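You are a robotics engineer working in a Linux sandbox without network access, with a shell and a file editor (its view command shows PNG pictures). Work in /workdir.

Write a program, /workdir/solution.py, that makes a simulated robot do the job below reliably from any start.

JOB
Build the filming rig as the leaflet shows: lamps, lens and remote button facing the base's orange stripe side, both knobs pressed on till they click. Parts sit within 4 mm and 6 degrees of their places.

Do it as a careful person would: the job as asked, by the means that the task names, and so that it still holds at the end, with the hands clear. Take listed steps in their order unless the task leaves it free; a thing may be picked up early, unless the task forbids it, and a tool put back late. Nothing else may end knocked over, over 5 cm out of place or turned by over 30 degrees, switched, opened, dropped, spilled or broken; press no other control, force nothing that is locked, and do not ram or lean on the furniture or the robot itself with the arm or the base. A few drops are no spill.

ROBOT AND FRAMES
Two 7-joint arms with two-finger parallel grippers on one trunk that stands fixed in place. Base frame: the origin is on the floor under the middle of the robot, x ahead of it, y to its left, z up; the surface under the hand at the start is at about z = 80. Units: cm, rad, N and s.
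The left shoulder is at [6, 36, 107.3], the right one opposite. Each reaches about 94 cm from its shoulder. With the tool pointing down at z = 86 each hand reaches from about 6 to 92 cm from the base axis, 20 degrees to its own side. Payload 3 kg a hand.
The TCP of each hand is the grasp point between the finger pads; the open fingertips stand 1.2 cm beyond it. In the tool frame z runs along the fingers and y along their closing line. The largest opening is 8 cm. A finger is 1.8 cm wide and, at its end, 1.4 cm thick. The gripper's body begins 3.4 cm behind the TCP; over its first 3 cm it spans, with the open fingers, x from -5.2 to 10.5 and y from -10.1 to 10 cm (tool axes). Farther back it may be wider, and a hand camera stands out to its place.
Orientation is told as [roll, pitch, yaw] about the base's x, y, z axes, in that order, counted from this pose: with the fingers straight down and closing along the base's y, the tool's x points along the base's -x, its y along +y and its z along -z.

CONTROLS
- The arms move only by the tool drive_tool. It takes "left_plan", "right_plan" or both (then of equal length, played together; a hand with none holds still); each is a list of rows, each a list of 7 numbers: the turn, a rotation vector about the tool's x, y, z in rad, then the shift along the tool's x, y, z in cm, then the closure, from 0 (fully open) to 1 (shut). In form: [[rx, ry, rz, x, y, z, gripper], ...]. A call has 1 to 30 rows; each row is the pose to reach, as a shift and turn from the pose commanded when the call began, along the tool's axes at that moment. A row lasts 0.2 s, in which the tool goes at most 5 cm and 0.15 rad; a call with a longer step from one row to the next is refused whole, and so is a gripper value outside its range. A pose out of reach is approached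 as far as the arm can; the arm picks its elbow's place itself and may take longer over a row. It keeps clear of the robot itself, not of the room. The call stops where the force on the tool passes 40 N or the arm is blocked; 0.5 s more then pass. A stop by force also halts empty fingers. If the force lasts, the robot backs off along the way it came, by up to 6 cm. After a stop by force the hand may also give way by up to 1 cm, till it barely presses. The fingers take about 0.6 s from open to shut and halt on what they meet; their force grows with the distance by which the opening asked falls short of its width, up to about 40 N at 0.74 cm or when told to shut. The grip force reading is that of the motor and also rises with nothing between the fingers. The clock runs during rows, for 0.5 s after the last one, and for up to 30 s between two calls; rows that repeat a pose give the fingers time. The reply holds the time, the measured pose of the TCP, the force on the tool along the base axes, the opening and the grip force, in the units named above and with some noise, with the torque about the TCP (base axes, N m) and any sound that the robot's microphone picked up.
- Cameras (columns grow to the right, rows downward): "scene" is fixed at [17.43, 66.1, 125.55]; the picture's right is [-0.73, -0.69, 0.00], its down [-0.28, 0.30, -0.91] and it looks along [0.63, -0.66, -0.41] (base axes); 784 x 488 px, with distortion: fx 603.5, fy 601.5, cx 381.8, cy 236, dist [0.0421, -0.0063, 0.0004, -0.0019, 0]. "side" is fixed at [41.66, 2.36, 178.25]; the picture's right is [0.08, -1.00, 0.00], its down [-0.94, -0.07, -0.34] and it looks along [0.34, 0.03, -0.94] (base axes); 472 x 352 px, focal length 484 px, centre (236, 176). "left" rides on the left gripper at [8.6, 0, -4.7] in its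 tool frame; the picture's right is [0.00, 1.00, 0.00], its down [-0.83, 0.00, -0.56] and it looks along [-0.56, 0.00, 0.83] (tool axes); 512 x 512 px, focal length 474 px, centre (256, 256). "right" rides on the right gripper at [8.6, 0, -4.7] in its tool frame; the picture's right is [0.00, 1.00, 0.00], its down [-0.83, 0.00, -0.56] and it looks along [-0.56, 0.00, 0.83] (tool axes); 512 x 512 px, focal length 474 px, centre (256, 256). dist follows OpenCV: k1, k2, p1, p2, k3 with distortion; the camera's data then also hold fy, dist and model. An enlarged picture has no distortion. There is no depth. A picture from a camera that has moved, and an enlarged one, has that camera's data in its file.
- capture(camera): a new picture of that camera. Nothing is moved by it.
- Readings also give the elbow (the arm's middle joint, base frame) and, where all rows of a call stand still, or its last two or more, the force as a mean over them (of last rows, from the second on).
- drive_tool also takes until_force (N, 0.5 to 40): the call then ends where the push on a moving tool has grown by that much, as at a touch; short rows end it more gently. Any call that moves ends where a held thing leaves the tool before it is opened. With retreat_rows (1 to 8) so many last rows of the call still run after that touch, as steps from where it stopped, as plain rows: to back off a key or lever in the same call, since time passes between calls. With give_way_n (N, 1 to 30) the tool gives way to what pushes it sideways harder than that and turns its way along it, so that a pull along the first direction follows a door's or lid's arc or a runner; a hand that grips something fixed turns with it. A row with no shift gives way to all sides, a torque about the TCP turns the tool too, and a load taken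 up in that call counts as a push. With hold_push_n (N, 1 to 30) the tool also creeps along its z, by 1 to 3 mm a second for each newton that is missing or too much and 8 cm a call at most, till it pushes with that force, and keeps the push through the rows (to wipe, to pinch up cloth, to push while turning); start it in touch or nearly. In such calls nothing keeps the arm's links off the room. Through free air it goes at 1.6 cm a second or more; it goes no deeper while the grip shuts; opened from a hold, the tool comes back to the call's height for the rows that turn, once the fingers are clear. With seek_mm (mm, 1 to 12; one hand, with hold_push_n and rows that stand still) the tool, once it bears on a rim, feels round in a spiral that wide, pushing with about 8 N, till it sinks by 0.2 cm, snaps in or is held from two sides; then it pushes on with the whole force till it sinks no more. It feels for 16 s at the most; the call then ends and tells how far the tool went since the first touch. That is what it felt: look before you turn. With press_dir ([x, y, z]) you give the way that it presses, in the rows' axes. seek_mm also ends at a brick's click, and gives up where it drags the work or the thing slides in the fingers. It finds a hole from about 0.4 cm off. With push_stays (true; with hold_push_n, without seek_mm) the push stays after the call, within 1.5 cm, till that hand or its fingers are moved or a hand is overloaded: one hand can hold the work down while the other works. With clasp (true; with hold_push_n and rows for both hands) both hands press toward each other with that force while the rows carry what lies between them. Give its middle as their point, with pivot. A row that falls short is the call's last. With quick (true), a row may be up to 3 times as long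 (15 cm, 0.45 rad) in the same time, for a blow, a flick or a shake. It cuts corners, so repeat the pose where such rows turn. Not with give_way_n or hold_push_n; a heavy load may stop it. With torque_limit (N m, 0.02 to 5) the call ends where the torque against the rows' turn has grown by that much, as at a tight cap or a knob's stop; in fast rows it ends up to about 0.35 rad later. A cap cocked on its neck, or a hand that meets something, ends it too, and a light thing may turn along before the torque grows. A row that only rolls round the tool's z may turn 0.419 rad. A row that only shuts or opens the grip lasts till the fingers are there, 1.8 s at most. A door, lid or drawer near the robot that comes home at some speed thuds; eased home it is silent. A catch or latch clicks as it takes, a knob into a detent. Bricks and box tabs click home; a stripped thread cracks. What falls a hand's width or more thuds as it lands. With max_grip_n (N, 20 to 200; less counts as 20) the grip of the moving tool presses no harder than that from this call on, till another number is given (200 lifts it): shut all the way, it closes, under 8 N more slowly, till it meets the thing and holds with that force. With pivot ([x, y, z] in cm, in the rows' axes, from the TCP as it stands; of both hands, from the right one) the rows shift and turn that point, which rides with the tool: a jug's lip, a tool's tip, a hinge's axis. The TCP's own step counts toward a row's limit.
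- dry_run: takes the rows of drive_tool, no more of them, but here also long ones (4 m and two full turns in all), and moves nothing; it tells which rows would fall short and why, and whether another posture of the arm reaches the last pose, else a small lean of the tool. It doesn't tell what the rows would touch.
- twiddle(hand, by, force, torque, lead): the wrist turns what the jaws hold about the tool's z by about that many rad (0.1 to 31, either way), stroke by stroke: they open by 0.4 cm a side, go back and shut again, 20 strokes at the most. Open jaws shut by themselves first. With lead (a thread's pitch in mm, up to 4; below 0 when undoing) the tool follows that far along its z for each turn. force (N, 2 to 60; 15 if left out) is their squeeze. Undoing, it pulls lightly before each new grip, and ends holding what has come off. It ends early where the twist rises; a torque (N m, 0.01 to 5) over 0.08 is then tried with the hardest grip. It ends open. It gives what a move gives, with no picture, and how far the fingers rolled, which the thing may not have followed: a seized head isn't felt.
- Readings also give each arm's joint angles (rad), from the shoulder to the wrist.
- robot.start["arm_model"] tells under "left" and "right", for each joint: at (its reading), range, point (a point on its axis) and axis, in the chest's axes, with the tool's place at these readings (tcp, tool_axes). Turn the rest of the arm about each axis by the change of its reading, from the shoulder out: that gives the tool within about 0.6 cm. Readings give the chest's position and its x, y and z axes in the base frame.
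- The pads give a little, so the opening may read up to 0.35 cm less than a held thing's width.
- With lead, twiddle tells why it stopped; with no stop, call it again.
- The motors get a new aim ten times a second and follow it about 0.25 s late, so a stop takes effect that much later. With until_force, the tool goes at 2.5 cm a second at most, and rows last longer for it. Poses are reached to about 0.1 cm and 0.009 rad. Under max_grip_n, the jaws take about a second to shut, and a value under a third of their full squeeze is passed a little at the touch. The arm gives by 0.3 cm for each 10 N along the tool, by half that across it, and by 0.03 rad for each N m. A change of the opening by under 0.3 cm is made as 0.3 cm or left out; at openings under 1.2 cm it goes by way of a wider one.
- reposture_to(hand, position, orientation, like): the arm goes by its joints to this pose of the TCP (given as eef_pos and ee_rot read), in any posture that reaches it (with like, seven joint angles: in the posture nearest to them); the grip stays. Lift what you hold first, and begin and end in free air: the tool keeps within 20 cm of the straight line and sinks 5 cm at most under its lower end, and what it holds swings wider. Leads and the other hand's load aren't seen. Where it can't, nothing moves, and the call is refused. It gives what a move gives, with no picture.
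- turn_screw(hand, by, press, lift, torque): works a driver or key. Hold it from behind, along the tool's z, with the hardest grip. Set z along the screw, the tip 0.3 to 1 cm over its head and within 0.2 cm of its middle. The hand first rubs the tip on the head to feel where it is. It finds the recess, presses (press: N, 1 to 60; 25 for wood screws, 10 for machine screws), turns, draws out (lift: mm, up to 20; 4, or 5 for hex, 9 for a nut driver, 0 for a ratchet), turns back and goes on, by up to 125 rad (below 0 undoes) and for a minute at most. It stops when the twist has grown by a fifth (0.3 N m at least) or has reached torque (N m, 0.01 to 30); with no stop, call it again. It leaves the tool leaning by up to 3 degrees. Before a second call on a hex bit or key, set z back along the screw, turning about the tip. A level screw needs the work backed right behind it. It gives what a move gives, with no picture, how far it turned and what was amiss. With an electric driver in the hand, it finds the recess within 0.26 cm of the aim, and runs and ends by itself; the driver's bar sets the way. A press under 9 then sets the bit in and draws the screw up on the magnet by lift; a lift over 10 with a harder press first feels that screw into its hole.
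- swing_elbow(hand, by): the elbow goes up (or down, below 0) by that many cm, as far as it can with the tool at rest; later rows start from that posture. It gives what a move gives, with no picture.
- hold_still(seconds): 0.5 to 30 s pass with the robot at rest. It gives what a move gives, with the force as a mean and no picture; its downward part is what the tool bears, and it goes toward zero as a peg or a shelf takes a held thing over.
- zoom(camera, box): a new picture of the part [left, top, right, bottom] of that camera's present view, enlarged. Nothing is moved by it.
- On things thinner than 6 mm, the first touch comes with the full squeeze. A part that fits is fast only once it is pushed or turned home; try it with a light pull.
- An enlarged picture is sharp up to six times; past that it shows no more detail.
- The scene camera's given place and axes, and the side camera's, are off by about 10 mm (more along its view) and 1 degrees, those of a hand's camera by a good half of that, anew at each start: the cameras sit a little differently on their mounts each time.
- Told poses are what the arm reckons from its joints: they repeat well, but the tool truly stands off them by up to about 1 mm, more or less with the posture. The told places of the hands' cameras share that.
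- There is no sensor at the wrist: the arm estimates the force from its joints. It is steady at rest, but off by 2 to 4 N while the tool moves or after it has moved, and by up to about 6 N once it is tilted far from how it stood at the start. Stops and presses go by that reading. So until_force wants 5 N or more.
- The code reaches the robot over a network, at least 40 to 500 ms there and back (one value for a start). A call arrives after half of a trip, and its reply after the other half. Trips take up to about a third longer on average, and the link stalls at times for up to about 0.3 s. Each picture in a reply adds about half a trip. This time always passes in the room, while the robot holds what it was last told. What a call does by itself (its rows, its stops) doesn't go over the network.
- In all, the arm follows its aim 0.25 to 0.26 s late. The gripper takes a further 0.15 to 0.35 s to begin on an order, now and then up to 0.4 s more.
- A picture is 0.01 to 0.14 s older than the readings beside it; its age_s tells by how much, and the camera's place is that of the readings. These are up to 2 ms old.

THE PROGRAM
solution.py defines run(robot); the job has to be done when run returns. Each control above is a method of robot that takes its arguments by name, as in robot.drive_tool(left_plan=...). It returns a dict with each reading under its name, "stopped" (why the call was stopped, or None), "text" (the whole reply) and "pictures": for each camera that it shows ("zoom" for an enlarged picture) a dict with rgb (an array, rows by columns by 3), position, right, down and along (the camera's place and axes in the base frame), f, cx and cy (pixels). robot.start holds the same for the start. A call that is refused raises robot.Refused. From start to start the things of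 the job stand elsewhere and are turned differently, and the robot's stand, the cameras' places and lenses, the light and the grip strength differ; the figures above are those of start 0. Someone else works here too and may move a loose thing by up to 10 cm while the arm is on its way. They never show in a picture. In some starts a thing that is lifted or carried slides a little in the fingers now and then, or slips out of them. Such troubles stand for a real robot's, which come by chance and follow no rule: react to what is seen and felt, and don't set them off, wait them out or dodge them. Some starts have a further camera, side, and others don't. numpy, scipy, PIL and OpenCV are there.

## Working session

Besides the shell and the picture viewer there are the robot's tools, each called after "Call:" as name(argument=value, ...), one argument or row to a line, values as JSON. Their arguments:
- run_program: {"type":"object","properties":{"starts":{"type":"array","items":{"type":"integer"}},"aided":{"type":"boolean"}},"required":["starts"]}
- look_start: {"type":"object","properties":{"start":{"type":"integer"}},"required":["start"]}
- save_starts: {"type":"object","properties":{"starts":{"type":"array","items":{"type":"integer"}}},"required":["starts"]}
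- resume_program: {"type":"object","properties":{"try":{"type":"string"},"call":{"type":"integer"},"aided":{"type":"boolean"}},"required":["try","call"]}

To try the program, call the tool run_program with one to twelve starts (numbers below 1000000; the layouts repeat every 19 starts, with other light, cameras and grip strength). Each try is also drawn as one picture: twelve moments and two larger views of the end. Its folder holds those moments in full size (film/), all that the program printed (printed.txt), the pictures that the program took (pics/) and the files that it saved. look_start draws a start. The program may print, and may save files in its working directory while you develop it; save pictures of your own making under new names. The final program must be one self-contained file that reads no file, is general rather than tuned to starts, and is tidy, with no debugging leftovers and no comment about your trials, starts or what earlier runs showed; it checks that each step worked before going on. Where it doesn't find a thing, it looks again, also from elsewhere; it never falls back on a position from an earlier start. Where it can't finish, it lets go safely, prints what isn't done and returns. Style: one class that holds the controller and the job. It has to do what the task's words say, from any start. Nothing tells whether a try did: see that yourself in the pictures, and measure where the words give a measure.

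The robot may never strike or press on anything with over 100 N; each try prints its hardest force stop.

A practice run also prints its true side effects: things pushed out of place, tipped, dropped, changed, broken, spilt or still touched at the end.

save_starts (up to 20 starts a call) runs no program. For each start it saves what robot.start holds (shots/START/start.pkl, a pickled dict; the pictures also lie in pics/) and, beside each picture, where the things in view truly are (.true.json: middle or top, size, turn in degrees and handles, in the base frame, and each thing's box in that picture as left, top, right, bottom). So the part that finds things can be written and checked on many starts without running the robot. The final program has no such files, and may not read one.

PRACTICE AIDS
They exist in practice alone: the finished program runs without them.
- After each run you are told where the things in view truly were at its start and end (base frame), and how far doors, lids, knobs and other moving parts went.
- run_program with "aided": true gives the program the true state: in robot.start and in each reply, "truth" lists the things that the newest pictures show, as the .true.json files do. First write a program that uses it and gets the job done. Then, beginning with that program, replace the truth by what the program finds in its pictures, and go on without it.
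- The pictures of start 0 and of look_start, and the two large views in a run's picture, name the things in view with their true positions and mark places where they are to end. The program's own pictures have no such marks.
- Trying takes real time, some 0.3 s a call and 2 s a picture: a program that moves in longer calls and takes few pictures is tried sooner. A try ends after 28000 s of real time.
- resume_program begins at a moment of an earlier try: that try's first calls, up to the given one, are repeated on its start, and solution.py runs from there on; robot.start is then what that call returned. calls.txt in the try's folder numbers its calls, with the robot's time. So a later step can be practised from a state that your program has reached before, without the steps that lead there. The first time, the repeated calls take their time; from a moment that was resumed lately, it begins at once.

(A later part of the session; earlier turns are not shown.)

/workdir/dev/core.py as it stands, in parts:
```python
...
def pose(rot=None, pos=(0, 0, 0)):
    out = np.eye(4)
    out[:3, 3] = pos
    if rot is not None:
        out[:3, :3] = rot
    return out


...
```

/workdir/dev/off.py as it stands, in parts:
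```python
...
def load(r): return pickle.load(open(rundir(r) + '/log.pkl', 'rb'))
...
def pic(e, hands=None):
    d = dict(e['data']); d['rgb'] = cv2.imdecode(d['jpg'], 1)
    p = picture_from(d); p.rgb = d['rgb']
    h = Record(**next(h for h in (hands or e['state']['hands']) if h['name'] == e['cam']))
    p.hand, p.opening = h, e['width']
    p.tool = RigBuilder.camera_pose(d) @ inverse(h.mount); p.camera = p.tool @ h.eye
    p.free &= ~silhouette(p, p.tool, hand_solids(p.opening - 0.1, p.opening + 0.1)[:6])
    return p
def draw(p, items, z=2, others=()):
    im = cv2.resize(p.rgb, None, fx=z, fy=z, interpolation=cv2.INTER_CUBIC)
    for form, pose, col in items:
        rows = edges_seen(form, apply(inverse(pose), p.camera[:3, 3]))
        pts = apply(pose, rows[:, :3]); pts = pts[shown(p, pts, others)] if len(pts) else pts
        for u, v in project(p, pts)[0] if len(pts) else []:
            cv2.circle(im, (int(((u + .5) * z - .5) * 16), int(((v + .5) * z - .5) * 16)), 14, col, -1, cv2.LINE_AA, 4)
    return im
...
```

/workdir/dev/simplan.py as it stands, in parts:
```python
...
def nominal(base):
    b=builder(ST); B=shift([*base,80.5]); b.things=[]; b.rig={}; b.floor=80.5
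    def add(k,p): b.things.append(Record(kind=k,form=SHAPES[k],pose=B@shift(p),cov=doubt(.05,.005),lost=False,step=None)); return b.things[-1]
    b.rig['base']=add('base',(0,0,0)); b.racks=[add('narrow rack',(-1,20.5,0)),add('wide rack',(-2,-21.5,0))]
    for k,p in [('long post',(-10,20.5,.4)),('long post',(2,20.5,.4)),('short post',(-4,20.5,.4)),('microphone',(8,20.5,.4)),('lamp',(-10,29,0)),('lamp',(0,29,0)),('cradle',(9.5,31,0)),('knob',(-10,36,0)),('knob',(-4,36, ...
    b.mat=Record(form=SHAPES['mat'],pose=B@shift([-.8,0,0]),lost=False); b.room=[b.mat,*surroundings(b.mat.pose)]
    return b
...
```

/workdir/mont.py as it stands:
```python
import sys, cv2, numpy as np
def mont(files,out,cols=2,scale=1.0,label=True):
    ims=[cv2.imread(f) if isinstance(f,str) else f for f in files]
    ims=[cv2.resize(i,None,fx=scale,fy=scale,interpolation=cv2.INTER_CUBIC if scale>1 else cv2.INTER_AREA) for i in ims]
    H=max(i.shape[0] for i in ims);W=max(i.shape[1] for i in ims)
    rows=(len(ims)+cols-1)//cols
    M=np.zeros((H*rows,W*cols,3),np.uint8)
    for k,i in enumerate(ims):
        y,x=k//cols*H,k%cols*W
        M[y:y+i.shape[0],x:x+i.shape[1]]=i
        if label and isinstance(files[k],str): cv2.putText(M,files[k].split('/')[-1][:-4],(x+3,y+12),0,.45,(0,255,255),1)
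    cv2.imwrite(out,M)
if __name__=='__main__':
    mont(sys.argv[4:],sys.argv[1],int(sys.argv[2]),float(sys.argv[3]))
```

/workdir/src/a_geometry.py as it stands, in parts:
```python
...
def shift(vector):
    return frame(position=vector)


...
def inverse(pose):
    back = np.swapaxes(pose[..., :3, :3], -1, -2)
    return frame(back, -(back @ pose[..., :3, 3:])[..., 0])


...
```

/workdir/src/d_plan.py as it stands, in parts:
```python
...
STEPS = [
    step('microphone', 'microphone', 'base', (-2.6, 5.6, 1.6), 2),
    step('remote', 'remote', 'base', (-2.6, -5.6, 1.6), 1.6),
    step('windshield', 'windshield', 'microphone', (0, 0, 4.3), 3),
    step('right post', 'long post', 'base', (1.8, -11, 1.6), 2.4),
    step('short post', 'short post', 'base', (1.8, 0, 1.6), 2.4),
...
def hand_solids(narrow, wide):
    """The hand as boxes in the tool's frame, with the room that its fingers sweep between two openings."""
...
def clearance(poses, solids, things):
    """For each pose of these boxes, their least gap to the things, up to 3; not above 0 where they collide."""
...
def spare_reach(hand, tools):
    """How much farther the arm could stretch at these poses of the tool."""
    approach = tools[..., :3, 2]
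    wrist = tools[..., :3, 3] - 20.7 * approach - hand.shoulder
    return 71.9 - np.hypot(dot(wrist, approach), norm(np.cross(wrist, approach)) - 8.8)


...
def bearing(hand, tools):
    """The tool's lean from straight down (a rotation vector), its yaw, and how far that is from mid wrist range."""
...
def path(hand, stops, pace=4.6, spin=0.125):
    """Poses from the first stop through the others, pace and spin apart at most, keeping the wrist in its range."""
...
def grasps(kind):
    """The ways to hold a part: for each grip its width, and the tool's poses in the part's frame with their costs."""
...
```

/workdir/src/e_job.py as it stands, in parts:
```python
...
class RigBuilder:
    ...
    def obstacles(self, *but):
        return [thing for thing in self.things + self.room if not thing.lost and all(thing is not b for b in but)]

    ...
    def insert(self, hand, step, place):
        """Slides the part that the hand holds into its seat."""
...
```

View /workdir/v/a.png

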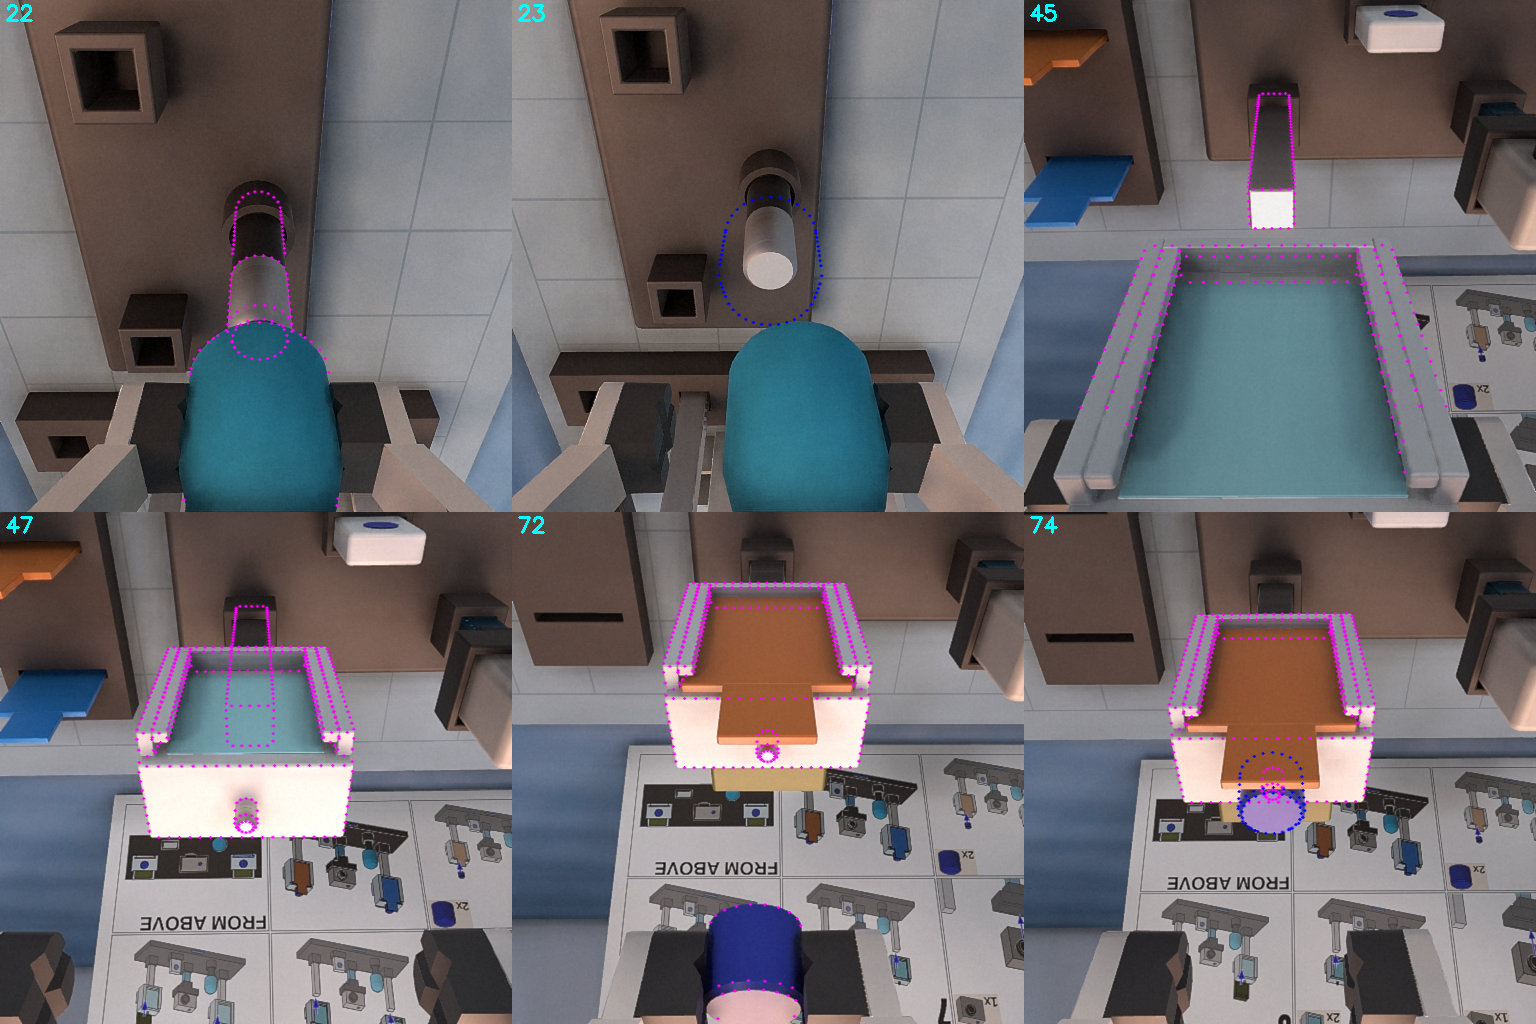

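```bash
cd /workdir; sed -i 's/im = cv2.resize(p.rgb, None/im = cv2.resize(p.rgb[..., ::-1].copy(), None/' dev/off.py; OMP_NUM_THREADS=1 python3 - <<'E'
import sys; sys.path.insert(0,'dev')
from simplan import *
b=nominal([77.3,5])
for st in STEPS[:13]:
    p=[p for p in b.things if p.kind==st.kind and not p.step][0]; p.step=st; b.rig[st.name]=p; p.pose=b.rig[st.parent].pose@st.seat
st=STEPS[13]; p=[p for p in b.things if p.kind==st.kind][0]; h=b.hands[1]
print(h.shoulder)
for way in grasps(st.kind):
  for g in way.poses:
    t=b.rig[st.parent].pose@st.seat@g; t0=p.pose@g
    sp=spare_reach(h,t)
    if sp>0 and abs(bearing(h,t)[2])<2.7: print(way.width,g[:3,3],np.degrees(bearing(h,t)[0]).round(),round(np.degrees(bearing(h,t)[1])),sp.round(1),spare_reach(h,shift(6.35*Z)@t).round(1),[(o.kind if hasattr(o,'kind') else 'room',round(float(c),2)) for o in b.obstacles(p) for tt in (t,t0) for c in clearance(tt[None],hand_solids(way.width,way.width+1.2),[o]) if c<.5])
E
OMP_NUM_THREADS=1 python3 dev/off.py 009_start3 "45 46" v/a.png 1.9 2 "0 180 512 512"
```

```text
[  5.993 -36.001 107.31 ]
0.3 [0.  0.  7.9] [56. -0.  0.] 90 0.4 0.0 [('lamp', 0.1), ('camera', 0.0)]
0.3 [0.  0.  7.5] [56. -0.  0.] 90 0.4 0.1 [('lamp', 0.0), ('camera', 0.0)]
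0.3 [ 0.  -0.8  7.9] [56. -0.  0.] 90 0.8 0.4 [('lamp', 0.13), ('camera', 0.0)]
0.3 [ 0.  -0.8  7.5] [56. -0.  0.] 90 0.8 0.4 [('lamp', 0.0), ('camera', 0.0)]
0.3 [0.  0.8 7.9] [56. -0.  0.] 90 0.0 -0.3 [('lamp', 0.5), ('camera', 0.0)]
0.3 [0.  0.8 7.5] [56. -0.  0.] 90 0.1 -0.3 [('lamp', 0.17), ('camera', 0.0)]
2.4 [0.  0.  7.2] [  0. -34.   0.] 0 0.3 -0.5 [('long post', 0.0), ('lamp', 0.0), ('lamp', 0.17), ('battery', 0.0), ('blue filter', 0.0)]
2.4 [0.  0.  7.2] [  0. -34.   0.] 180 0.3 -0.5 [('long post', 0.0), ('lamp', 0.0), ('lamp', 0.17), ('battery', 0.0), ('blue filter', 0.0)]
2.4 [0.  0.  7.2] [  0. -45.   0.] 0 2.2 1.7 [('long post', 0.0), ('lamp', 0.0), ('lamp', 0.14), ('battery', 0.0), ('blue filter', 0.0)]
2.4 [0.  0.  7.2] [  0. -45.   0.] 180 2.2 1.7 [('long post', 0.0), ('lamp', 0.0), ('lamp', 0.14), ('battery', 0.0), ('blue filter', 0.0)]
2.4 [0.  0.  7.2] [  0. -56.   0.] 0 3.6 3.4 [('wide rack', 0.0), ('long post', 0.0), ('lamp', 0.0), ('lamp', 0.2), ('battery', 0.2), ('blue filter', 0.0)]
2.4 [0.  0.  7.2] [  0. -56.   0.] 180 3.6 3.4 [('long post', 0.0), ('lamp', 0.0), ('lamp', 0.2), ('battery', 0.2), ('blue filter', 0.0)]
2.4 [0.  0.  7.5] [  0. -34.   0.] 0 0.2 -0.5 [('long post', 0.0), ('lamp', 0.0), ('lamp', 0.42), ('battery', 0.0), ('blue filter', 0.0)]
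2.4 [0.  0.  7.5] [  0. -34.   0.] 180 0.2 -0.5 [('long post', 0.0), ('lamp', 0.0), ('lamp', 0.42), ('battery', 0.0), ('blue filter', 0.0)]
2.4 [0.  0.  7.5] [  0. -45.   0.] 0 2.2 1.7 [('long post', 0.0), ('lamp', 0.0), ('lamp', 0.44), ('battery', 0.0), ('blue filter', 0.0)]
2.4 [0.  0.  7.5] [  0. -45.   0.] 180 2.2 1.7 [('long post', 0.0), ('lamp', 0.0), ('lamp', 0.44), ('battery', 0.0), ('blue filter', 0.0)]
2.4 [0.  0.  7.5] [  0. -56.   0.] 0 3.6 3.3 [('wide rack', 0.0), ('long post', 0.0), ('lamp', 0.0), ('battery', 0.2), ('blue filter', 0.0)]
2.4 [0.  0.  7.5] [  0. -56.   0.] 180 3.6 3.3 [('long post', 0.0), ('lamp', 0.0), ('battery', 0.2), ('blue filter', 0.0)]
2.4 [0.3 0.  7.2] [  0. -34.   0.] 0 0.0 -0.7 [('long post', 0.0), ('lamp', 0.0), ('lamp', 0.11), ('battery', 0.0), ('blue filter', 0.0)]
2.4 [0.3 0.  7.2] [  0. -34.   0.] 180 0.0 -0.7 [('long post', 0.0), ('lamp', 0.0), ('lamp', 0.11), ('battery', 0.0), ('blue filter', 0.0)]
2.4 [0.3 0.  7.2] [  0. -45.   0.] 0 2.0 1.5 [('long post', 0.0), ('lamp', 0.0), ('lamp', 0.14), ('battery', 0.0), ('blue filter', 0.0)]
2.4 [0.3 0.  7.2] [  0. -45.   0.] 180 2.0 1.5 [('long post', 0.0), ('lamp', 0.0), ('lamp', 0.14), ('battery', 0.0), ('blue filter', 0.0)]
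2.4 [0.3 0.  7.2] [  0. -56.   0.] 0 3.3 3.1 [('wide rack', 0.0), ('long post', 0.0), ('lamp', 0.0), ('lamp', 0.2), ('battery', 0.0), ('blue filter', 0.0)]
2.4 [0.3 0.  7.2] [  0. -56.   0.] 180 3.3 3.1 [('long post', 0.0), ('lamp', 0.0), ('lamp', 0.2), ('battery', 0.0), ('blue filter', 0.0)]
2.4 [0.3 0.  7.5] [  0. -34.   0.] 0 0.0 -0.7 [('long post', 0.0), ('lamp', 0.0), ('lamp', 0.41), ('battery', 0.0), ('blue filter', 0.0)]
2.4 [0.3 0.  7.5] [  0. -34.   0.] 180 0.0 -0.7 [('long post', 0.0), ('lamp', 0.0), ('lamp', 0.41), ('battery', 0.0), ('blue filter', 0.0)]
2.4 [0.3 0.  7.5] [  0. -45.   0.] 0 2.0 1.5 [('long post', 0.0), ('lamp', 0.0), ('lamp', 0.44), ('battery', 0.0), ('blue filter', 0.0)]
2.4 [0.3 0.  7.5] [  0. -45.   0.] 180 2.0 1.5 [('long post', 0.0), ('lamp', 0.0), ('lamp', 0.44), ('battery', 0.0), ('blue filter', 0.0)]
2.4 [0.3 0.  7.5] [  0. -56.   0.] 0 3.3 3.1 [('wide rack', 0.0), ('long post', 0.0), ('lamp', 0.0), ('battery', 0.0), ('blue filter', 0.0)]
2.4 [0.3 0.  7.5] [  0. -56.   0.] 180 3.3 3.1 [('long post', 0.0), ('lamp', 0.0), ('battery', 0.0), ('blue filter', 0.0)]
2.4 [-0.3  0.   7.2] [  0. -34.   0.] 0 0.5 -0.2 [('long post', 0.0), ('lamp', 0.0), ('lamp', 0.34), ('battery', 0.0), ('blue filter', 0.0)]
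2.4 [-0.3  0.   7.2] [  0. -34.   0.] 180 0.5 -0.2 [('long post', 0.0), ('lamp', 0.0), ('lamp', 0.34), ('battery', 0.0), ('blue filter', 0.0)]
2.4 [-0.3  0.   7.2] [  0. -45.   0.] 0 2.4 2.0 [('long post', 0.0), ('lamp', 0.0), ('lamp', 0.24), ('battery', 0.0), ('blue filter', 0.0)]
2.4 [-0.3  0.   7.2] [  0. -45.   0.] 180 2.4 2.0 [('long post', 0.0), ('lamp', 0.0), ('lamp', 0.24), ('battery', 0.0), ('blue filter', 0.0)]
2.4 [-0.3  0.   7.2] [  0. -56.   0.] 0 3.8 3.6 [('wide rack', 0.0), ('long post', 0.0), ('lamp', 0.0), ('lamp', 0.23), ('battery', 0.5), ('blue filter', 0.0)]
2.4 [-0.3  0.   7.2] [  0. -56.   0.] 180 3.8 3.6 [('long post', 0.0), ('lamp', 0.0), ('lamp', 0.23), ('battery', 0.5), ('blue filter', 0.0)]
2.4 [-0.3  0.   7.5] [  0. -34.   0.] 0 0.5 -0.3 [('long post', 0.0), ('lamp', 0.0), ('battery', 0.0), ('blue filter', 0.0)]
2.4 [-0.3  0.   7.5] [  0. -34.   0.] 180 0.5 -0.3 [('long post', 0.0), ('lamp', 0.0), ('battery', 0.0), ('blue filter', 0.0)]
2.4 [-0.3  0.   7.5] [  0. -45.   0.] 0 2.4 1.9 [('long post', 0.0), ('lamp', 0.0), ('lamp', 0.45), ('battery', 0.0), ('blue filter', 0.0)]
2.4 [-0.3  0.   7.5] [  0. -45.   0.] 180 2.4 1.9 [('long post', 0.0), ('lamp', 0.0), ('lamp', 0.45), ('battery', 0.0), ('blue filter', 0.0)]
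2.4 [-0.3  0.   7.5] [  0. -56.   0.] 0 3.8 3.6 [('wide rack', 0.0), ('long post', 0.0), ('lamp', 0.0), ('battery', 0.5), ('blue filter', 0.0)]
2.4 [-0.3  0.   7.5] [  0. -56.   0.] 180 3.8 3.6 [('long post', 0.0), ('lamp', 0.0), ('battery', 0.5), ('blue filter', 0.0)]
```

View /workdir/v/a.png

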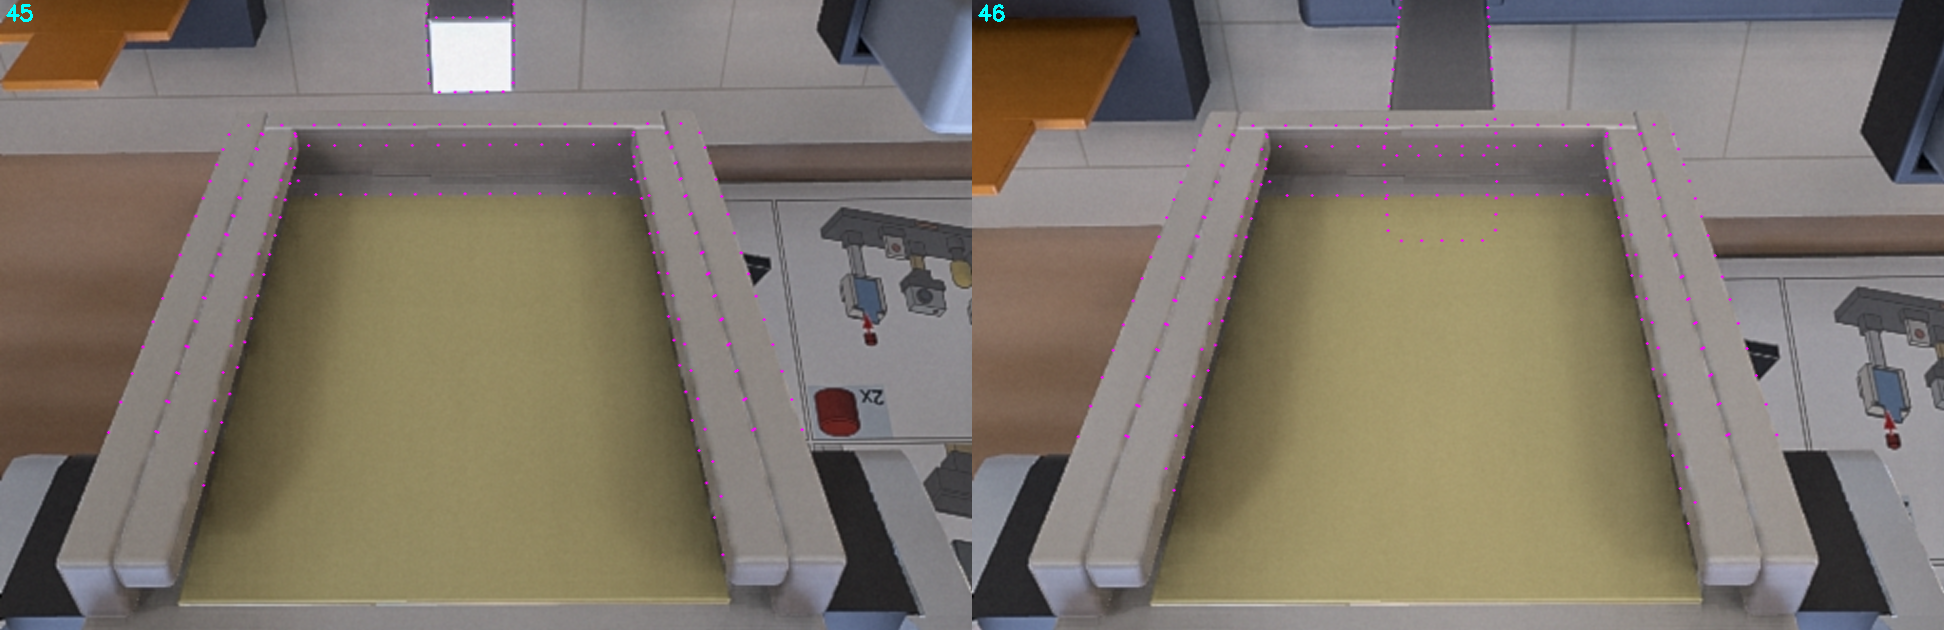

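```bash
cd /workdir; OMP_NUM_THREADS=1 python3 - <<'E'
import sys; sys.path.insert(0,'dev')
from off import *
L=load('009_start3'); 
def unp(p,pose,u,v,ax,val):
    c=inverse(pose)@p.camera; r=c[:3,:3]@np.linalg.inv(p.lens)@[u,v,1]; return c[:3,3]+r*(val-c[ax,3])/r[ax]
e=L['log'][45]; p=pic(e); pose=e['fits'][0]['prior']
f=lambda u,v:((u+.5)/1.9-.5,(v+.5)/1.9-.5+180)
for n,(u,v),ax,val in [('yellow TL',(180,603),0,-1.35),('yellow TR',(728,602),0,-1.35),('yellow bottom',(460,196),0,-1.35),('bottom edge',(460,111),0,-2.05),('ledge edge',(460,127),0,-2.05),('ledge back',(460,176),0,-1.3),('rail top L',(60,565),0,-2.05),('rail top R',(843,562),0,-2.05),('lip in L',(180,568),0,-2.05),('lip in R',(727,567),0,-2.05),('seam L',(115,567),0,-2.05),('lip back',(150,586),2,5.8),('rail bot L',(236,111),0,-2.05),('rail bot R',(694,110),0,-2.05)]:
    print(n,unp(p,pose,*f(u,v),ax,val).round(2))
for i,e in enumerate(L['log']):
    if any(x['kind']=='lamp' for x in e['fits']): print(i,end=' ')
E
OMP_NUM_THREADS=1 python3 dev/off.py 009_start3 "44 47 57 58 66 67" v/a.png 2 3 "100 30 420 380"
```

```text
yellow TL [-1.35 -2.07  5.75]
yellow TR [-1.35  2.08  5.75]
yellow bottom [-1.35 -0.06  0.75]
bottom edge [-2.05 -0.06 -0.07]
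ledge edge [-2.05 -0.05  0.29]
ledge back [-1.3  -0.07  0.28]
rail top L [-2.05 -2.75  5.85]
rail top R [-2.05  2.77  5.85]
lip in L [-2.05 -1.89  5.87]
lip in R [-2.05  1.95  5.88]
seam L [-2.05 -2.35  5.86]
lip back [-1.69 -2.21  5.8 ]
rail bot L [-2.05 -2.86 -0.1 ]
rail bot R [-2.05  2.85 -0.06]
44 45 46 47 48 49 50 51 56 57 58 60 61 62 64 65 66 68 69 70 72 73 74 
```

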